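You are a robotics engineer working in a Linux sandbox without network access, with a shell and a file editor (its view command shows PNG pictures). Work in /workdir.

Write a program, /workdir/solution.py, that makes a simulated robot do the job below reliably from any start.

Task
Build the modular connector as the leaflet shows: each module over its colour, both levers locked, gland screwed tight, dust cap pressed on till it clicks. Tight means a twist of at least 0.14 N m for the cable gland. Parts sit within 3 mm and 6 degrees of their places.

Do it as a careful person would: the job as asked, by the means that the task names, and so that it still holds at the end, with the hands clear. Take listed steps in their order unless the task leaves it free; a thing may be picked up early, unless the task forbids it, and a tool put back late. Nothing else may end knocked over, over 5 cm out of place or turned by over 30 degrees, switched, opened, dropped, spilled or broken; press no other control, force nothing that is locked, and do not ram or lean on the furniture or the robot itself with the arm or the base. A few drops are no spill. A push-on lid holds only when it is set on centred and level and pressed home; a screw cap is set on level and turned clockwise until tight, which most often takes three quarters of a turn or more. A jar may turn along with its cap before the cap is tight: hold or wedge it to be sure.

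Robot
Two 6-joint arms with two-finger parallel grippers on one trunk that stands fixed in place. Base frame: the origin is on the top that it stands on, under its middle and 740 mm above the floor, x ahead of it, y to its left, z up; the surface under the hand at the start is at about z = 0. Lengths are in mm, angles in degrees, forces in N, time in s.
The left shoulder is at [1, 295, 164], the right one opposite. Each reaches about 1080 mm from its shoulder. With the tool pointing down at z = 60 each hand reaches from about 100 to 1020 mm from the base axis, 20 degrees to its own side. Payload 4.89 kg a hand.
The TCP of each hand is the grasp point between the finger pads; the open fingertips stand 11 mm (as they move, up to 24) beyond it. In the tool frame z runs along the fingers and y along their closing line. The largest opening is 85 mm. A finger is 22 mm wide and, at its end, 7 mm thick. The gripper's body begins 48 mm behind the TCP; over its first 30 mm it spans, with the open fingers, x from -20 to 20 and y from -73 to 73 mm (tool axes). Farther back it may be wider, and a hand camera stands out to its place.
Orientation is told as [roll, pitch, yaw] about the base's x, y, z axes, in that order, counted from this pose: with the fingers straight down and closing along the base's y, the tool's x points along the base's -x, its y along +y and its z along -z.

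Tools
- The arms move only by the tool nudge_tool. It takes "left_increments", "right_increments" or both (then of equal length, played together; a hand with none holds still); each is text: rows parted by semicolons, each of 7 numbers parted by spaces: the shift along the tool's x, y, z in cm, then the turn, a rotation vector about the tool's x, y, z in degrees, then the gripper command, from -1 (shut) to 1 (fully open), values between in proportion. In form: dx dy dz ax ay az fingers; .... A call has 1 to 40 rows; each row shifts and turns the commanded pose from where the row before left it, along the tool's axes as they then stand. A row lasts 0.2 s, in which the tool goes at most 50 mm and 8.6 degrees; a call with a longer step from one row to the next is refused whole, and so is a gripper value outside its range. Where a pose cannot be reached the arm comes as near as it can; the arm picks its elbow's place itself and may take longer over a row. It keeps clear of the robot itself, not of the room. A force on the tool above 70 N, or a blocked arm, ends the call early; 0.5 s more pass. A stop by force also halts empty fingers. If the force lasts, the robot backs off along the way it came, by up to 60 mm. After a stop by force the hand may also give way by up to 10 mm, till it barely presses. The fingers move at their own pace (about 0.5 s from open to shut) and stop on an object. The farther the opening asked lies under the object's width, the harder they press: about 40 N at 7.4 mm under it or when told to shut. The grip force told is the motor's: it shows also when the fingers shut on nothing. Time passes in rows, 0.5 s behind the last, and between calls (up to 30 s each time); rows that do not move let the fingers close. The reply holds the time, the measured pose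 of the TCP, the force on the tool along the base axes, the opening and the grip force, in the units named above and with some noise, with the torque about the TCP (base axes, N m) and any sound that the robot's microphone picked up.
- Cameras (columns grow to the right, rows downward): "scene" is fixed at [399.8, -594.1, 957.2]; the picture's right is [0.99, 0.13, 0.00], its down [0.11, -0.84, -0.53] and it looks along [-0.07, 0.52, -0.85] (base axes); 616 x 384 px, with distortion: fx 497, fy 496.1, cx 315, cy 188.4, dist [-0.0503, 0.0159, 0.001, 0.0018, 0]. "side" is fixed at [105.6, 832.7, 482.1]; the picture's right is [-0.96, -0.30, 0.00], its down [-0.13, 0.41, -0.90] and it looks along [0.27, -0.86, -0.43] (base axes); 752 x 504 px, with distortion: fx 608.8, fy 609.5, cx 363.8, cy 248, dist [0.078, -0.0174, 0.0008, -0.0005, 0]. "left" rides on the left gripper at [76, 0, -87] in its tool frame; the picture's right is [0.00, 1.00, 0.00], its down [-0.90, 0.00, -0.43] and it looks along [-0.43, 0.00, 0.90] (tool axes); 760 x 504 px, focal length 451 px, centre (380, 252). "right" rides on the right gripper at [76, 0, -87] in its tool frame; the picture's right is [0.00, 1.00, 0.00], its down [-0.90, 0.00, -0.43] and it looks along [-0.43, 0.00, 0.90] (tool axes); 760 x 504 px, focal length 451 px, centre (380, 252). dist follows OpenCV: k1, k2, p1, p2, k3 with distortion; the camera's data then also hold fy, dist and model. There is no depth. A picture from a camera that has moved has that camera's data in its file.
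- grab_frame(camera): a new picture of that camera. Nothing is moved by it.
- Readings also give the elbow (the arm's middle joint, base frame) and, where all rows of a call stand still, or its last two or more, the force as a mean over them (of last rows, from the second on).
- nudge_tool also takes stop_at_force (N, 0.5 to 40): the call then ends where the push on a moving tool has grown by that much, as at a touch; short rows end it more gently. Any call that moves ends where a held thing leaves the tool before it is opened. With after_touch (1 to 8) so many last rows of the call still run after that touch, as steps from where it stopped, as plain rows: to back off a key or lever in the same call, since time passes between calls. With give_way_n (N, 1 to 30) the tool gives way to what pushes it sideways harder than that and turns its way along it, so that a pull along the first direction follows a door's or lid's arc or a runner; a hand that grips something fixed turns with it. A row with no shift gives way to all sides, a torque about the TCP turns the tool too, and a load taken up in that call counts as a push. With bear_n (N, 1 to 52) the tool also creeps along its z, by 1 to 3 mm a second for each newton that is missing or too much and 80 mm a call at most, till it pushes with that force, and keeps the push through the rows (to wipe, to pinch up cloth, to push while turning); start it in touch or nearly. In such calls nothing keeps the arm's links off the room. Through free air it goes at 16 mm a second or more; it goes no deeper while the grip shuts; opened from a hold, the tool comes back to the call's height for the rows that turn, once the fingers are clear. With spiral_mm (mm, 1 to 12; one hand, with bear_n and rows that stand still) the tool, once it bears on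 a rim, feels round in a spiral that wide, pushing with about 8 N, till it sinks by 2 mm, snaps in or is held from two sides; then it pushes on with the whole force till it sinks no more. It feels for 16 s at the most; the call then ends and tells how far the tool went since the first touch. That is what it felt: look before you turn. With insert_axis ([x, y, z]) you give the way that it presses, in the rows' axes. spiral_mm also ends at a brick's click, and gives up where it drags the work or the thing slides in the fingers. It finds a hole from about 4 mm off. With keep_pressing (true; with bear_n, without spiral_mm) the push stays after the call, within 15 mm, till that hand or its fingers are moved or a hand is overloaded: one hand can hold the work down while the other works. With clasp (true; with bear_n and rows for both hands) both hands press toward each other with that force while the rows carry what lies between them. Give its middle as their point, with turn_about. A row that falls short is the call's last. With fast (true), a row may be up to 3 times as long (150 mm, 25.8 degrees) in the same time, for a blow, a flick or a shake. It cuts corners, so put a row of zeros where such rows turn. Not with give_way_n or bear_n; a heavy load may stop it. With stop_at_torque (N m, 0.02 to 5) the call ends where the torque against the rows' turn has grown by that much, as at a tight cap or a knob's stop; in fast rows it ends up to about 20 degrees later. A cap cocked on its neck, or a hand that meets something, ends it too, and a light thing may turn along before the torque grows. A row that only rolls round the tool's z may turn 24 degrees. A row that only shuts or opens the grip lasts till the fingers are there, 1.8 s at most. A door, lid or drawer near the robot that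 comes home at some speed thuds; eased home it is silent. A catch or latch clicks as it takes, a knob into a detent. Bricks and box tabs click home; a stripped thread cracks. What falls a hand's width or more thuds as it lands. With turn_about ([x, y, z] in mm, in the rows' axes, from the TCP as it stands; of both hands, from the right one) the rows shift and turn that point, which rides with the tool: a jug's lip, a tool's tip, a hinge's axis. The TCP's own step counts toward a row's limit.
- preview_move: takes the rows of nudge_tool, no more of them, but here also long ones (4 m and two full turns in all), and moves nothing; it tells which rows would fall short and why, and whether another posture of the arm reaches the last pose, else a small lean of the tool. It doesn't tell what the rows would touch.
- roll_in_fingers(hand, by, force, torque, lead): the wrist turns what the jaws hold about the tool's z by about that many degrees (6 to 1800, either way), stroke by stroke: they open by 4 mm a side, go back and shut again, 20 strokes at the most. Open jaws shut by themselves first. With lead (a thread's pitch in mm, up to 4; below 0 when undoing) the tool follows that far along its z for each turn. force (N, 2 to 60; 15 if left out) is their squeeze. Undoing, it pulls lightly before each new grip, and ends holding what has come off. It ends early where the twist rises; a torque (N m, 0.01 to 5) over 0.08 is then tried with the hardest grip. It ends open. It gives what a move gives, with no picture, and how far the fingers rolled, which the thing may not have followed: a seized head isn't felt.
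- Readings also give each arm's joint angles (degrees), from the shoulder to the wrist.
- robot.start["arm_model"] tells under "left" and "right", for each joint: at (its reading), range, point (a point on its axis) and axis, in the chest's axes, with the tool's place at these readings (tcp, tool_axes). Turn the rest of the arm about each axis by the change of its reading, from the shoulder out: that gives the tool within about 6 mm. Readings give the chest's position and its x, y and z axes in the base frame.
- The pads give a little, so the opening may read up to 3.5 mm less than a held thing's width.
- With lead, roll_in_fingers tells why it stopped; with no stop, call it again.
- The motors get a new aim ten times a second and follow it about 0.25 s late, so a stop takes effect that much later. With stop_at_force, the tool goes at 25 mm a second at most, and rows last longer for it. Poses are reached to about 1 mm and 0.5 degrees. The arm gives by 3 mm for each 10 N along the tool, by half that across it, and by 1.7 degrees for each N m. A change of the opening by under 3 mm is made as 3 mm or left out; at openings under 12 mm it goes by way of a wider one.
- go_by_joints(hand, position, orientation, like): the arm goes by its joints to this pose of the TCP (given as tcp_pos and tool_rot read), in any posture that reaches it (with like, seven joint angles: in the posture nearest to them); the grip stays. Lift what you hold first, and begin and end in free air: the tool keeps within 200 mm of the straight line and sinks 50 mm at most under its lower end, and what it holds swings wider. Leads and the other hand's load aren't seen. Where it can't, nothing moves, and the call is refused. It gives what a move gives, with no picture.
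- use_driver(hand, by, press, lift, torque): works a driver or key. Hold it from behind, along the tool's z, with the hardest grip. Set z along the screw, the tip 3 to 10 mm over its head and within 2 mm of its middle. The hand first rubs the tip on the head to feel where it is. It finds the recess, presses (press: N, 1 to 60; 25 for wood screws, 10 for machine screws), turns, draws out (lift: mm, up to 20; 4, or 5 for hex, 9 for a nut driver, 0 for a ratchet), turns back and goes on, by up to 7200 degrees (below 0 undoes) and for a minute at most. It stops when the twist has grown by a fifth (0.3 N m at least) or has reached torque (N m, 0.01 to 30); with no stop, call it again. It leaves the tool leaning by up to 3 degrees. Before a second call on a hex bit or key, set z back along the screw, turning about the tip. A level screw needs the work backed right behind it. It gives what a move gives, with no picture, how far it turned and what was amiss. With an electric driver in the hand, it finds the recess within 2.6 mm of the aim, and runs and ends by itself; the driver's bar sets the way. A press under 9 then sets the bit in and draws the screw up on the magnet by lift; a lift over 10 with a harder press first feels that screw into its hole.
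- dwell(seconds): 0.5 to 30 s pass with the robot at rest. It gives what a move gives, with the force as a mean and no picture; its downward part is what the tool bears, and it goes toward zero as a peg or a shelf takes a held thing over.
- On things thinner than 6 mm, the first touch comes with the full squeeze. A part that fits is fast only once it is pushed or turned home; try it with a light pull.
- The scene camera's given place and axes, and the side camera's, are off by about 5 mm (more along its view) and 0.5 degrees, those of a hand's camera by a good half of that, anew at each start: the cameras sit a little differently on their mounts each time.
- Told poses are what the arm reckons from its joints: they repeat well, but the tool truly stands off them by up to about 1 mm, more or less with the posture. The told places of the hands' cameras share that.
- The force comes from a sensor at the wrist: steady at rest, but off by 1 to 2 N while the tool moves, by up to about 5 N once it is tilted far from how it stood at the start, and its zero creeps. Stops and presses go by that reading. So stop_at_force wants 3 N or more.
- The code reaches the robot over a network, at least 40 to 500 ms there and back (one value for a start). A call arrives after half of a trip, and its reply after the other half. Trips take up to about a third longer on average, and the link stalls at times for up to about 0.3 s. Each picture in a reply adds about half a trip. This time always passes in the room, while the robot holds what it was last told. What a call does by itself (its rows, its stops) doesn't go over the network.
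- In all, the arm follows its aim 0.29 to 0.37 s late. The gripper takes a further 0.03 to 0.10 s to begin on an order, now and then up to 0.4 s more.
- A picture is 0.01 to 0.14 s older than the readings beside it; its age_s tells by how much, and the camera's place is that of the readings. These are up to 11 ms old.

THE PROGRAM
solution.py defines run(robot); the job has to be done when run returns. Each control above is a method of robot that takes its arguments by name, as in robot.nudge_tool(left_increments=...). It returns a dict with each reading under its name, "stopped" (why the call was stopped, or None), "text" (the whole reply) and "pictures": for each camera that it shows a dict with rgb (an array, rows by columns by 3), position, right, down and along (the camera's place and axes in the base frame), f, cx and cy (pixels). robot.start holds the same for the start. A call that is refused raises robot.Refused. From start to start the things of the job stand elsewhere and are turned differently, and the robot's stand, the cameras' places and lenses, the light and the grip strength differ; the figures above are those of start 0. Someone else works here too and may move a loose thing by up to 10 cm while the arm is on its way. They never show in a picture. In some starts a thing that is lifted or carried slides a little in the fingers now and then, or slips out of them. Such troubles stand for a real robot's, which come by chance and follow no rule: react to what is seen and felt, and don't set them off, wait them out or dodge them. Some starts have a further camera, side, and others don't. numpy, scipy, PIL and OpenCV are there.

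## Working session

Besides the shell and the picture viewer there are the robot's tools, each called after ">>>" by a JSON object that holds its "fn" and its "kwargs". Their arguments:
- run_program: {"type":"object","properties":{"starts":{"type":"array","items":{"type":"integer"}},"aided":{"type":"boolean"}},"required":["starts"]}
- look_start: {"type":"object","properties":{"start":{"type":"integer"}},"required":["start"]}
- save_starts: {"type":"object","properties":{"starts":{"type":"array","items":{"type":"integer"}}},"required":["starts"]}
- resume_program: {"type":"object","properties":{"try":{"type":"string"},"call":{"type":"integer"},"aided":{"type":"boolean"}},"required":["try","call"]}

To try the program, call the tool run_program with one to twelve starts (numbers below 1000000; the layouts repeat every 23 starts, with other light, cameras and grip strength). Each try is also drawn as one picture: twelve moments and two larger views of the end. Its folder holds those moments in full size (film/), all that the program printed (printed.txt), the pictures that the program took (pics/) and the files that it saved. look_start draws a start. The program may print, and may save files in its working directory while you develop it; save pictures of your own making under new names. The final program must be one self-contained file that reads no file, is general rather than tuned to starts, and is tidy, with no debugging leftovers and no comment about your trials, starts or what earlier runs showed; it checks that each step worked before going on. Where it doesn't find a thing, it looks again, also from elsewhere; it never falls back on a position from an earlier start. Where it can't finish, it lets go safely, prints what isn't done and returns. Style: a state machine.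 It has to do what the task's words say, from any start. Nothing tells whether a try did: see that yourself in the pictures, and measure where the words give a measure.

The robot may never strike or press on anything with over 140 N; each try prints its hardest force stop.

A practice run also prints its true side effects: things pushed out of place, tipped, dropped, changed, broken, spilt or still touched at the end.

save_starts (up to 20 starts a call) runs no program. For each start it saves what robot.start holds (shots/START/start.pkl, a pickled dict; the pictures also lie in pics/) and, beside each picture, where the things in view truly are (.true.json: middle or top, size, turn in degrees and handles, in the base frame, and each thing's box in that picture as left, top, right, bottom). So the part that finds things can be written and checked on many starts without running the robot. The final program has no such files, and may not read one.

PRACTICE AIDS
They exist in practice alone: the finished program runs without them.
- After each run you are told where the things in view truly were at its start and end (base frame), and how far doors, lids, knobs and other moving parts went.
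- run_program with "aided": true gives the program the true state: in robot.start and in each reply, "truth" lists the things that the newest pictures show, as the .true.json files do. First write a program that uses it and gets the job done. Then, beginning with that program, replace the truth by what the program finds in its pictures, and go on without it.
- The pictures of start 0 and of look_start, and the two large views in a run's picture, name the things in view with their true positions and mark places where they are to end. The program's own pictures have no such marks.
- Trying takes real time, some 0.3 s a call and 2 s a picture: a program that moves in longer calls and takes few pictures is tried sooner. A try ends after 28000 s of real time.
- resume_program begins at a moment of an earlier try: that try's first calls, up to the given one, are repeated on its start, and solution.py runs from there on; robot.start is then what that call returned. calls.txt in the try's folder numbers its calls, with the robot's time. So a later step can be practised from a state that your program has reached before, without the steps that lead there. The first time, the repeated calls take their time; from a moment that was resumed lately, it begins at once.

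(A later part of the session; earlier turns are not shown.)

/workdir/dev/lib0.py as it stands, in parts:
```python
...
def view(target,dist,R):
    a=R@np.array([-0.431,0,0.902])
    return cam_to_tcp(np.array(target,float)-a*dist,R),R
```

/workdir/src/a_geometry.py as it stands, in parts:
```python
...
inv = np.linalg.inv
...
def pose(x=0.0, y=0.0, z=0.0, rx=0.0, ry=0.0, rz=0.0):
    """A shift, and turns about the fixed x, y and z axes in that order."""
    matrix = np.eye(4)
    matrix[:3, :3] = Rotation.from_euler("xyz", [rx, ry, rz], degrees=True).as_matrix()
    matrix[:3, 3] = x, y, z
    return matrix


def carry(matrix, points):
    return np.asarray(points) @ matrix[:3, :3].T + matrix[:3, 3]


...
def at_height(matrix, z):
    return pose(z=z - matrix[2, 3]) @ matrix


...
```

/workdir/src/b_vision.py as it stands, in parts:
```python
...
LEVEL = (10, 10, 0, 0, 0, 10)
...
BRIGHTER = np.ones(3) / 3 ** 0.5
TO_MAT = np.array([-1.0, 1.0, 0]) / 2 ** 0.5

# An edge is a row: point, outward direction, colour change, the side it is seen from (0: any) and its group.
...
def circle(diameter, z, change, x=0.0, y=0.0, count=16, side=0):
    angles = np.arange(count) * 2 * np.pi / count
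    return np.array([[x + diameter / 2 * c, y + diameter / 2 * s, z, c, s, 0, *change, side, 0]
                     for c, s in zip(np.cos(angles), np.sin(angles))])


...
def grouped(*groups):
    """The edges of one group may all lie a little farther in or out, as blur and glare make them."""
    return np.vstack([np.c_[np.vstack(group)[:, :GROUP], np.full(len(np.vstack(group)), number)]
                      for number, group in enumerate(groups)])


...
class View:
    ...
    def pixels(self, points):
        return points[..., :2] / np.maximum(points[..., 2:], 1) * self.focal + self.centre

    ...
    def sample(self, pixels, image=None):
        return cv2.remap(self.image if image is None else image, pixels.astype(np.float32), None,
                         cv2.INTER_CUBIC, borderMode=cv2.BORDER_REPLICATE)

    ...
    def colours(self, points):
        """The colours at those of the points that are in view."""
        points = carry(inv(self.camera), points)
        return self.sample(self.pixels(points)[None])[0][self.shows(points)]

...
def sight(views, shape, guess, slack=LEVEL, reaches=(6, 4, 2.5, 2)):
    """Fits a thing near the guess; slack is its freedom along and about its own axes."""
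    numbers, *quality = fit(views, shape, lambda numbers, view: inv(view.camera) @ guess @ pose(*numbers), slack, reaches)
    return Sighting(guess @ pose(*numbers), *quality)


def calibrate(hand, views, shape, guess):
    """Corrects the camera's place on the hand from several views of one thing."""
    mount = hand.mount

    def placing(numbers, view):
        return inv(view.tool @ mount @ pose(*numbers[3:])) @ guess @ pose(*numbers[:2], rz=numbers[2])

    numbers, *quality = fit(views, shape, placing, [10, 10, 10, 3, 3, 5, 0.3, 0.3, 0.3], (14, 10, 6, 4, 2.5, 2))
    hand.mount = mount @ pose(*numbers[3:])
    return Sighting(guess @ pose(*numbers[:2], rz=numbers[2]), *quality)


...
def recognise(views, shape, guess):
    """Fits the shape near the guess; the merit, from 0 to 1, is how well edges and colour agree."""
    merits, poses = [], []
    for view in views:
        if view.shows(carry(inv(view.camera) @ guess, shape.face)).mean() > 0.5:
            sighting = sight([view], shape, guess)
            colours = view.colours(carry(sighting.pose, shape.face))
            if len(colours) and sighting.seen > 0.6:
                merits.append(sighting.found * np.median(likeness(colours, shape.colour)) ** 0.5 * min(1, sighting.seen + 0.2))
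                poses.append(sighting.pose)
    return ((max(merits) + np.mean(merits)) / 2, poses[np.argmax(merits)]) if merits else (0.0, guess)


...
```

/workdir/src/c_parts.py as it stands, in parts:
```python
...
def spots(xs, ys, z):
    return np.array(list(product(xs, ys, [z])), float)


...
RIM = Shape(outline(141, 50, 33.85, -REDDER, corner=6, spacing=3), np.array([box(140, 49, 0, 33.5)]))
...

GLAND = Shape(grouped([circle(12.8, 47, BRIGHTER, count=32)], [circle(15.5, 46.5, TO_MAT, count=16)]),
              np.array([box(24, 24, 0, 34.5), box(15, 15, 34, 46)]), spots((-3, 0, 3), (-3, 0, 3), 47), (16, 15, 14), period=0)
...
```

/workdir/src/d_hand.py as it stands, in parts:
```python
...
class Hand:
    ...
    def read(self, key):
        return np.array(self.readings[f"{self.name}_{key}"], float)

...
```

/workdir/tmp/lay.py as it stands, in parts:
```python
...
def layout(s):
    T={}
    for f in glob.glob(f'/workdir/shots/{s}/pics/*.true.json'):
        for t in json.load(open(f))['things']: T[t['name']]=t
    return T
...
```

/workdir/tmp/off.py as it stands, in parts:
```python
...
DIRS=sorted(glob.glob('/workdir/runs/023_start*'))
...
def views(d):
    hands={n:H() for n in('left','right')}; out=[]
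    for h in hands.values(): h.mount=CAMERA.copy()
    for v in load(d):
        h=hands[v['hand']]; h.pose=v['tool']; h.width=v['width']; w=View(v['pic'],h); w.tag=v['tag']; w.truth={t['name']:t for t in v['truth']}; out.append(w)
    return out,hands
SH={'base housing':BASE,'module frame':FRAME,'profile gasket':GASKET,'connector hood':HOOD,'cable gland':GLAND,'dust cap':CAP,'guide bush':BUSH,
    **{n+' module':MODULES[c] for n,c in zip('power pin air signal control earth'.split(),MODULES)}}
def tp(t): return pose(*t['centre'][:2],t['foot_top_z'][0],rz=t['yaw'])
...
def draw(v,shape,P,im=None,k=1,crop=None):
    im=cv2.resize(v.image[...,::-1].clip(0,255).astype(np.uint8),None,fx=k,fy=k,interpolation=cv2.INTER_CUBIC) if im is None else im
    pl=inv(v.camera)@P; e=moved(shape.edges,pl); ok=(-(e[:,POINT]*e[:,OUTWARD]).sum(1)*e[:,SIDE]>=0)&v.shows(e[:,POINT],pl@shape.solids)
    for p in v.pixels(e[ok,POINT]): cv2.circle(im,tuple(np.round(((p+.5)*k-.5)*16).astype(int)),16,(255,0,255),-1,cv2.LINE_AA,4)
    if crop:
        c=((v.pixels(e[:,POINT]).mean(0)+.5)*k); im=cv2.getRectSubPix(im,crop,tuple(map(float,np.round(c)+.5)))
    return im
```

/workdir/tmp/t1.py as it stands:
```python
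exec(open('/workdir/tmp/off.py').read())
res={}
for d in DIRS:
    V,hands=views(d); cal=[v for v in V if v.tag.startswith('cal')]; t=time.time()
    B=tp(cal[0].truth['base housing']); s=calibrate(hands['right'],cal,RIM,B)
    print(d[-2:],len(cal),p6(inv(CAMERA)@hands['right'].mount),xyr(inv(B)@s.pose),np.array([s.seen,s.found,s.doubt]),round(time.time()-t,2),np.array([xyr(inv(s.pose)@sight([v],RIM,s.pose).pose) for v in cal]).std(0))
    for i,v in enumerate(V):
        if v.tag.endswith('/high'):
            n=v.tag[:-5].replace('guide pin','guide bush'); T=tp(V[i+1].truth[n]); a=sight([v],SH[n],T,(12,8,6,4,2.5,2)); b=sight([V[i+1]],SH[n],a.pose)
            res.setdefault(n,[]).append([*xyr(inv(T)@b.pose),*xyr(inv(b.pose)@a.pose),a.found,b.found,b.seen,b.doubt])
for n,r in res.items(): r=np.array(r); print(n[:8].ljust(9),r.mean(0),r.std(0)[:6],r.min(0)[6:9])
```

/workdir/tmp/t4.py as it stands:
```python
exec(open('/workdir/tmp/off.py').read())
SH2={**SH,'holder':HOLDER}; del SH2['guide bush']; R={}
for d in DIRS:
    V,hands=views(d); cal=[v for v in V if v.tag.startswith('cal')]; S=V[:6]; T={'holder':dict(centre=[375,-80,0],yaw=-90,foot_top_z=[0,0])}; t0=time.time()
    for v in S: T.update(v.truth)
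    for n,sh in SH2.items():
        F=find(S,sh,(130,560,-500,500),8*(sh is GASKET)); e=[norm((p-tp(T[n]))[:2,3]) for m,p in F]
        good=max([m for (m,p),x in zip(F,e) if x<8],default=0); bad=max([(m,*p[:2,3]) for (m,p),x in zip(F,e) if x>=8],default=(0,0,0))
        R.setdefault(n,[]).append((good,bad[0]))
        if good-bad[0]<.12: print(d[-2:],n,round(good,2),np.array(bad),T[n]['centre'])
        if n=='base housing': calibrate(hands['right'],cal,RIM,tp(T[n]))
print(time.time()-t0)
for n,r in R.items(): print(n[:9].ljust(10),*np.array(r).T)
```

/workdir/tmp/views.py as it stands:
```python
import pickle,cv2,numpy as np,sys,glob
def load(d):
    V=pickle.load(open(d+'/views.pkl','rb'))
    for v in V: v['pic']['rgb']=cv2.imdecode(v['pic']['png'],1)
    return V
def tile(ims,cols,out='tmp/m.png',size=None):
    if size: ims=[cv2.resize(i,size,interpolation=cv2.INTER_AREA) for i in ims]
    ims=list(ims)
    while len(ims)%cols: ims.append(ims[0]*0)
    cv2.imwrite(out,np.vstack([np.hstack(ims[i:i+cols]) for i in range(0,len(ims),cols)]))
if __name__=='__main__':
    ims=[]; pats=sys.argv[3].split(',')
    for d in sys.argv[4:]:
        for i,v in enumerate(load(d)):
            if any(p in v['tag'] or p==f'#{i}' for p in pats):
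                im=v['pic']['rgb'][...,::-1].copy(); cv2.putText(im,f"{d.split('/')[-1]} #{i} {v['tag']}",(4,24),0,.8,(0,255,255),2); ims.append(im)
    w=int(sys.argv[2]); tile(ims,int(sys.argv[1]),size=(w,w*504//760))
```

```bash
cd /workdir && python3 - <<'E'
s=open('src/b_vision.py').read()
s=s.replace("            sighting = sight([view], shape, guess)\n","            sighting = sight([view], shape, guess, LEVEL if view.hand.calibrated else (10, 10, 5, 0, 0, 10))\n")
s=s.replace("poses.append(sighting.pose)","poses.append(at_height(sighting.pose, guess[2, 3]))")
s=s.replace("    hand.mount = mount @ pose(*numbers[3:])\n","    hand.mount, hand.calibrated = mount @ pose(*numbers[3:]), True\n")
s=s.replace("TO_MAT = np.array([-1.0, 1.0, 0]) / 2 ** 0.5\n","")
open('src/b_vision.py','w').write(s)
s=open('src/c_parts.py').read()
s=s.replace("grouped([circle(12.8, 47, BRIGHTER, count=32)], [circle(15.5, 46.5, TO_MAT, count=16)])","circle(12.8, 47, BRIGHTER, count=32)")
open('src/c_parts.py','w').write(s)
E
sed -i 's/h.mount=CAMERA.copy()/h.mount=CAMERA.copy(); h.calibrated=False/' tmp/off.py; python3 tmp/t4.py | grep -v ' mo'; python3 tmp/t1.py | grep gl
cat > tmp/t5.py <<'E'
exec(open('/workdir/tmp/off.py').read())
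ims=[]
for d in DIRS[4:8]:
    V,hands=views(d); cal=[v for v in V if v.tag.startswith('cal')]
    s=calibrate(hands['right'],cal,RIM,tp(cal[0].truth['base housing']))
    for v in V[4:8]:
        T=tp([w for w in V if 'cable gland' in w.truth][0].truth['cable gland']); s=sight([v],GLAND,T); im=draw(v,GLAND,s.pose,k=4,crop=(400,300)); cv2.putText(im,f'{s.seen:.2f} {s.found:.2f}',(5,20),0,.7,(0,255,255),2); ims.append(im)
tile(ims,4)
E
python3 tmp/t5.py
```

```text
14.663138628005981
base hous  [0.98 0.92 0.9  0.9  0.94 0.94 0.93 0.9  0.96 0.9 ] [0.71 0.68 0.66 0.69 0.64 0.6  0.6  0.63 0.67 0.69]
module fr  [0.9  0.91 0.96 0.9  0.94 0.96 0.97 0.94 0.96 0.98] [0.23 0.3  0.21 0.26 0.3  0.22 0.21 0.2  0.21 0.22]
profile g  [0.92 0.84 0.85 0.84 0.74 0.77 0.88 0.79 0.85 0.9 ] [0.38 0.42 0.35 0.45 0.36 0.44 0.36 0.4  0.44 0.39]
connector  [0.96 0.96 0.96 0.93 0.95 0.92 0.91 0.95 0.95 0.96] [0.31 0.38 0.29 0.38 0.33 0.34 0.28 0.33 0.31 0.34]
cable gla  [1.   0.95 0.92 0.94 0.69 0.81 0.96 0.75 0.91 0.9 ] [0.15 0.25 0.17 0.38 0.23 0.3  0.14 0.29 0.21 0.23]
dust cap   [0.91 0.9  0.75 0.84 0.85 0.88 0.89 0.8  0.77 0.86] [0.   0.01 0.   0.   0.   0.   0.   0.   0.   0.  ]
control m  [0.97 0.97 0.99 0.97 0.96 0.98 0.97 0.92 0.99 0.97] [0.57 0.73 0.69 0.81 0.68 0.8  0.65 0.62 0.72 0.76]
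holder     [0.88 0.9  0.96 0.97 0.95 0.84 0.9  0.92 0.92 0.94] [0.6  0.47 0.58 0.48 0.53 0.52 0.58 0.36 0.62 0.55]
cable gl  [-0.65 -0.09 -0.    0.27 -0.01  0.    0.9   1.    1.    0.09] [0.58 0.57 0.   0.38 0.35 0.  ] [0. 1. 1.]
```

View /workdir/tmp/m.png

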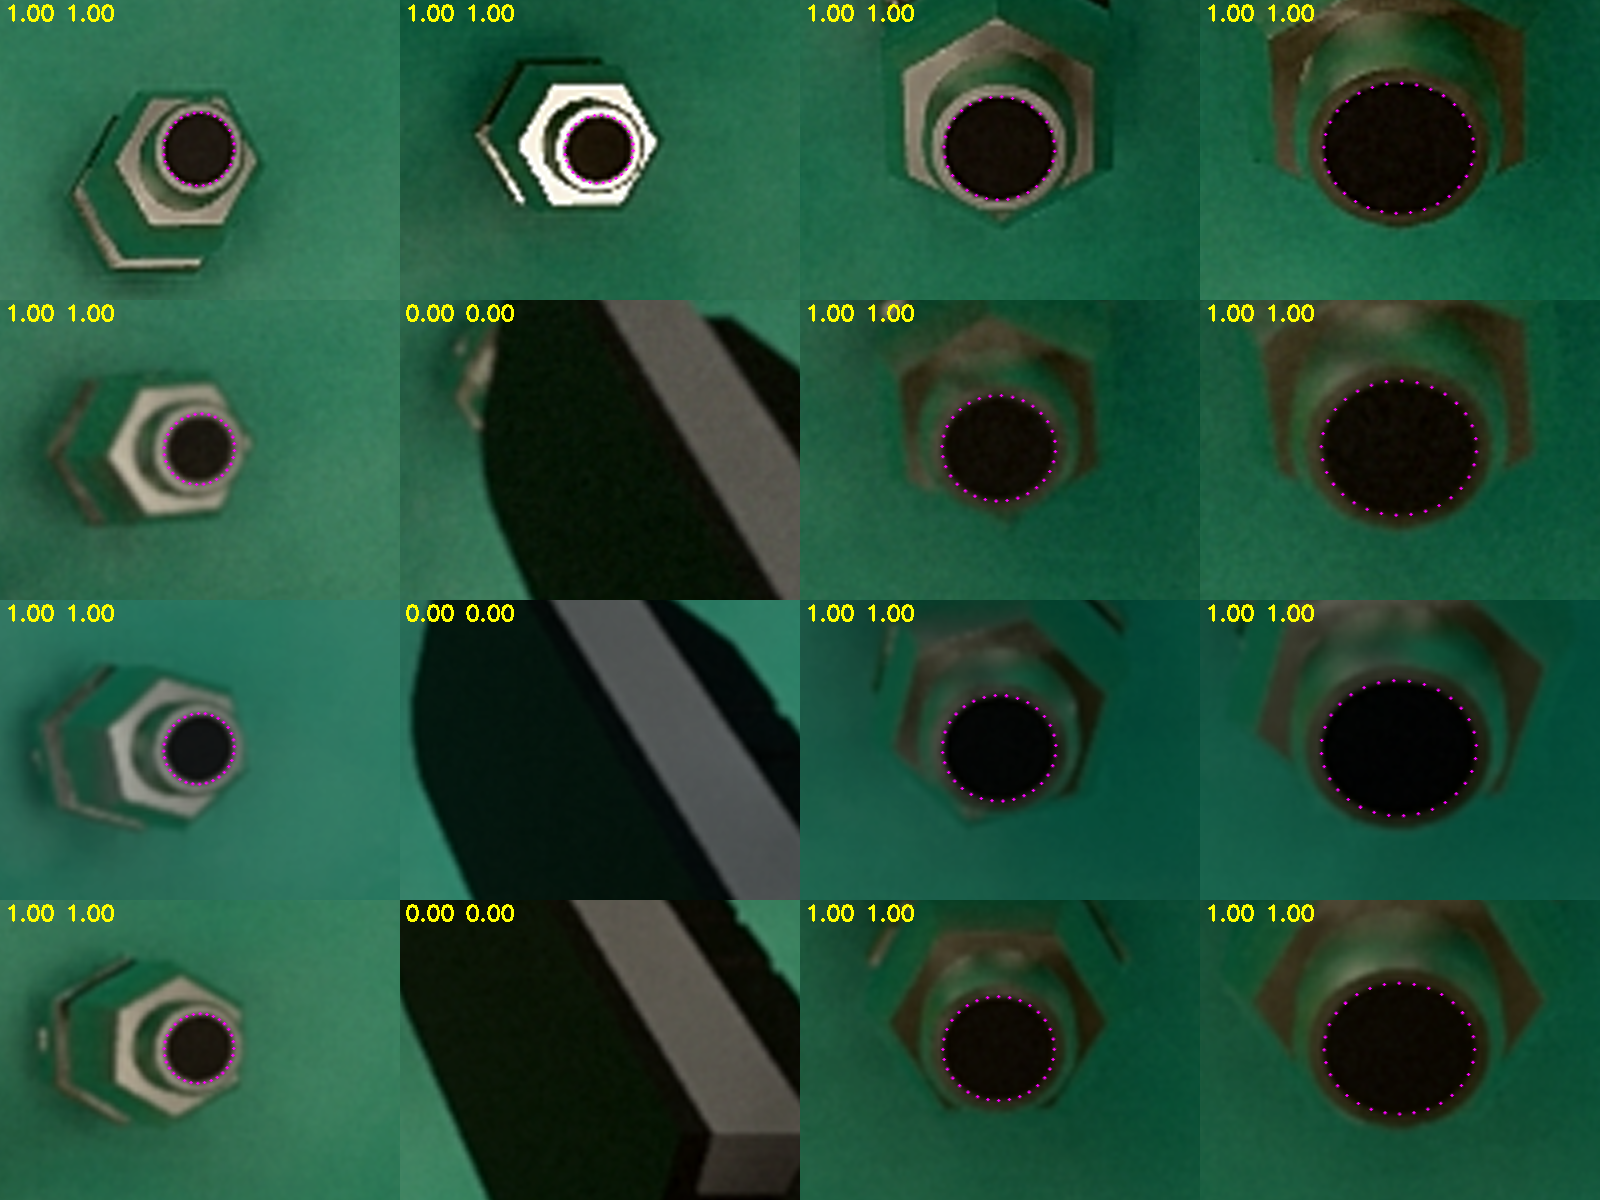

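```bash
cd /workdir && cat > tmp/t6.py <<'E'
exec(open('/workdir/tmp/off.py').read())
from lay import layout
Y={}
for s in range(23):
    for n,t in layout(s).items():
        if 'yaw' in t: Y.setdefault(n,[]).append(t['yaw'])
print({n:(min(y),max(y)) for n,y in Y.items()})
ims=[]
for d in DIRS:
    V,hands=views(d); cal=[v for v in V if v.tag.startswith('cal')]
    s=calibrate(hands['right'],cal,RIM,tp(cal[0].truth['base housing'])); v=cal[1]
    xs,zs=np.meshgrid(np.arange(-75,75,.2),np.arange(38,0,-.2))
    ims.append(v.sample(v.pixels(carry(inv(v.camera)@s.pose,np.stack([xs,xs*0-25.2,zs],-1))))[...,::-1].clip(0,255).astype(np.uint8))
    c=np.array([np.median(v.colours(carry(s.pose,spots((x-3,x,x+3),[-25.2],26))),0) for x in SLOTS]); print(c.round().astype(int).tolist())
tile(ims,2)
E
python3 tmp/t6.py
```

```text
{'base housing': (-120.0, -60.0), 'module frame': (-125.0, -62.0), 'guide pin': (-90.0, -90.0), 'guide bush': (-90.0, -90.0), 'power module': (-130.0, -60.0), 'pin module': (-119.0, -59.0), 'air module': (-127.0, -54.0), 'signal module': (-117.0, -53.0), 'control module': (-129.0, -54.0), 'earth module': (-129.0, -61.0), 'profile gasket': (-19.0, 36.0), 'connector hood': (-124.0, -62.0), 'cable gland': (-121.0, -56.0), 'dust cap': (-129.0, -53.0), 'leaflet': (-111.0, -74.0), 'parts carton': (-92.0, -87.0), 'gasket rest': (11.0, 11.0)}
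[[1, 7, 4], [96, 49, 1], [1, 43, 77], [82, 88, 76], [90, 75, 1], [2, 60, 17]]
[[2, 10, 7], [111, 58, 0], [2, 51, 96], [102, 111, 100], [104, 89, 0], [2, 67, 22]]
[[2, 7, 6], [92, 51, 0], [1, 46, 83], [79, 92, 84], [88, 80, 0], [2, 66, 21]]
[[0, 4, 3], [97, 54, 4], [3, 46, 84], [79, 91, 79], [87, 78, 0], [0, 62, 15]]
[[1, 6, 1], [85, 44, 0], [0, 36, 64], [71, 74, 53], [82, 68, 0], [2, 55, 8]]
[[3, 8, 2], [97, 51, 1], [1, 43, 75], [88, 94, 77], [96, 80, 0], [3, 62, 14]]
[[1, 11, 9], [101, 57, 2], [1, 48, 86], [84, 95, 85], [88, 78, 0], [1, 62, 18]]
[[1, 6, 1], [91, 48, 1], [0, 38, 67], [82, 84, 68], [87, 73, 2], [2, 55, 11]]
[[1, 10, 7], [103, 58, 1], [0, 48, 91], [89, 102, 91], [103, 91, 1], [1, 70, 22]]
[[1, 6, 1], [91, 48, 0], [0, 39, 72], [79, 84, 71], [86, 73, 0], [3, 59, 15]]
```

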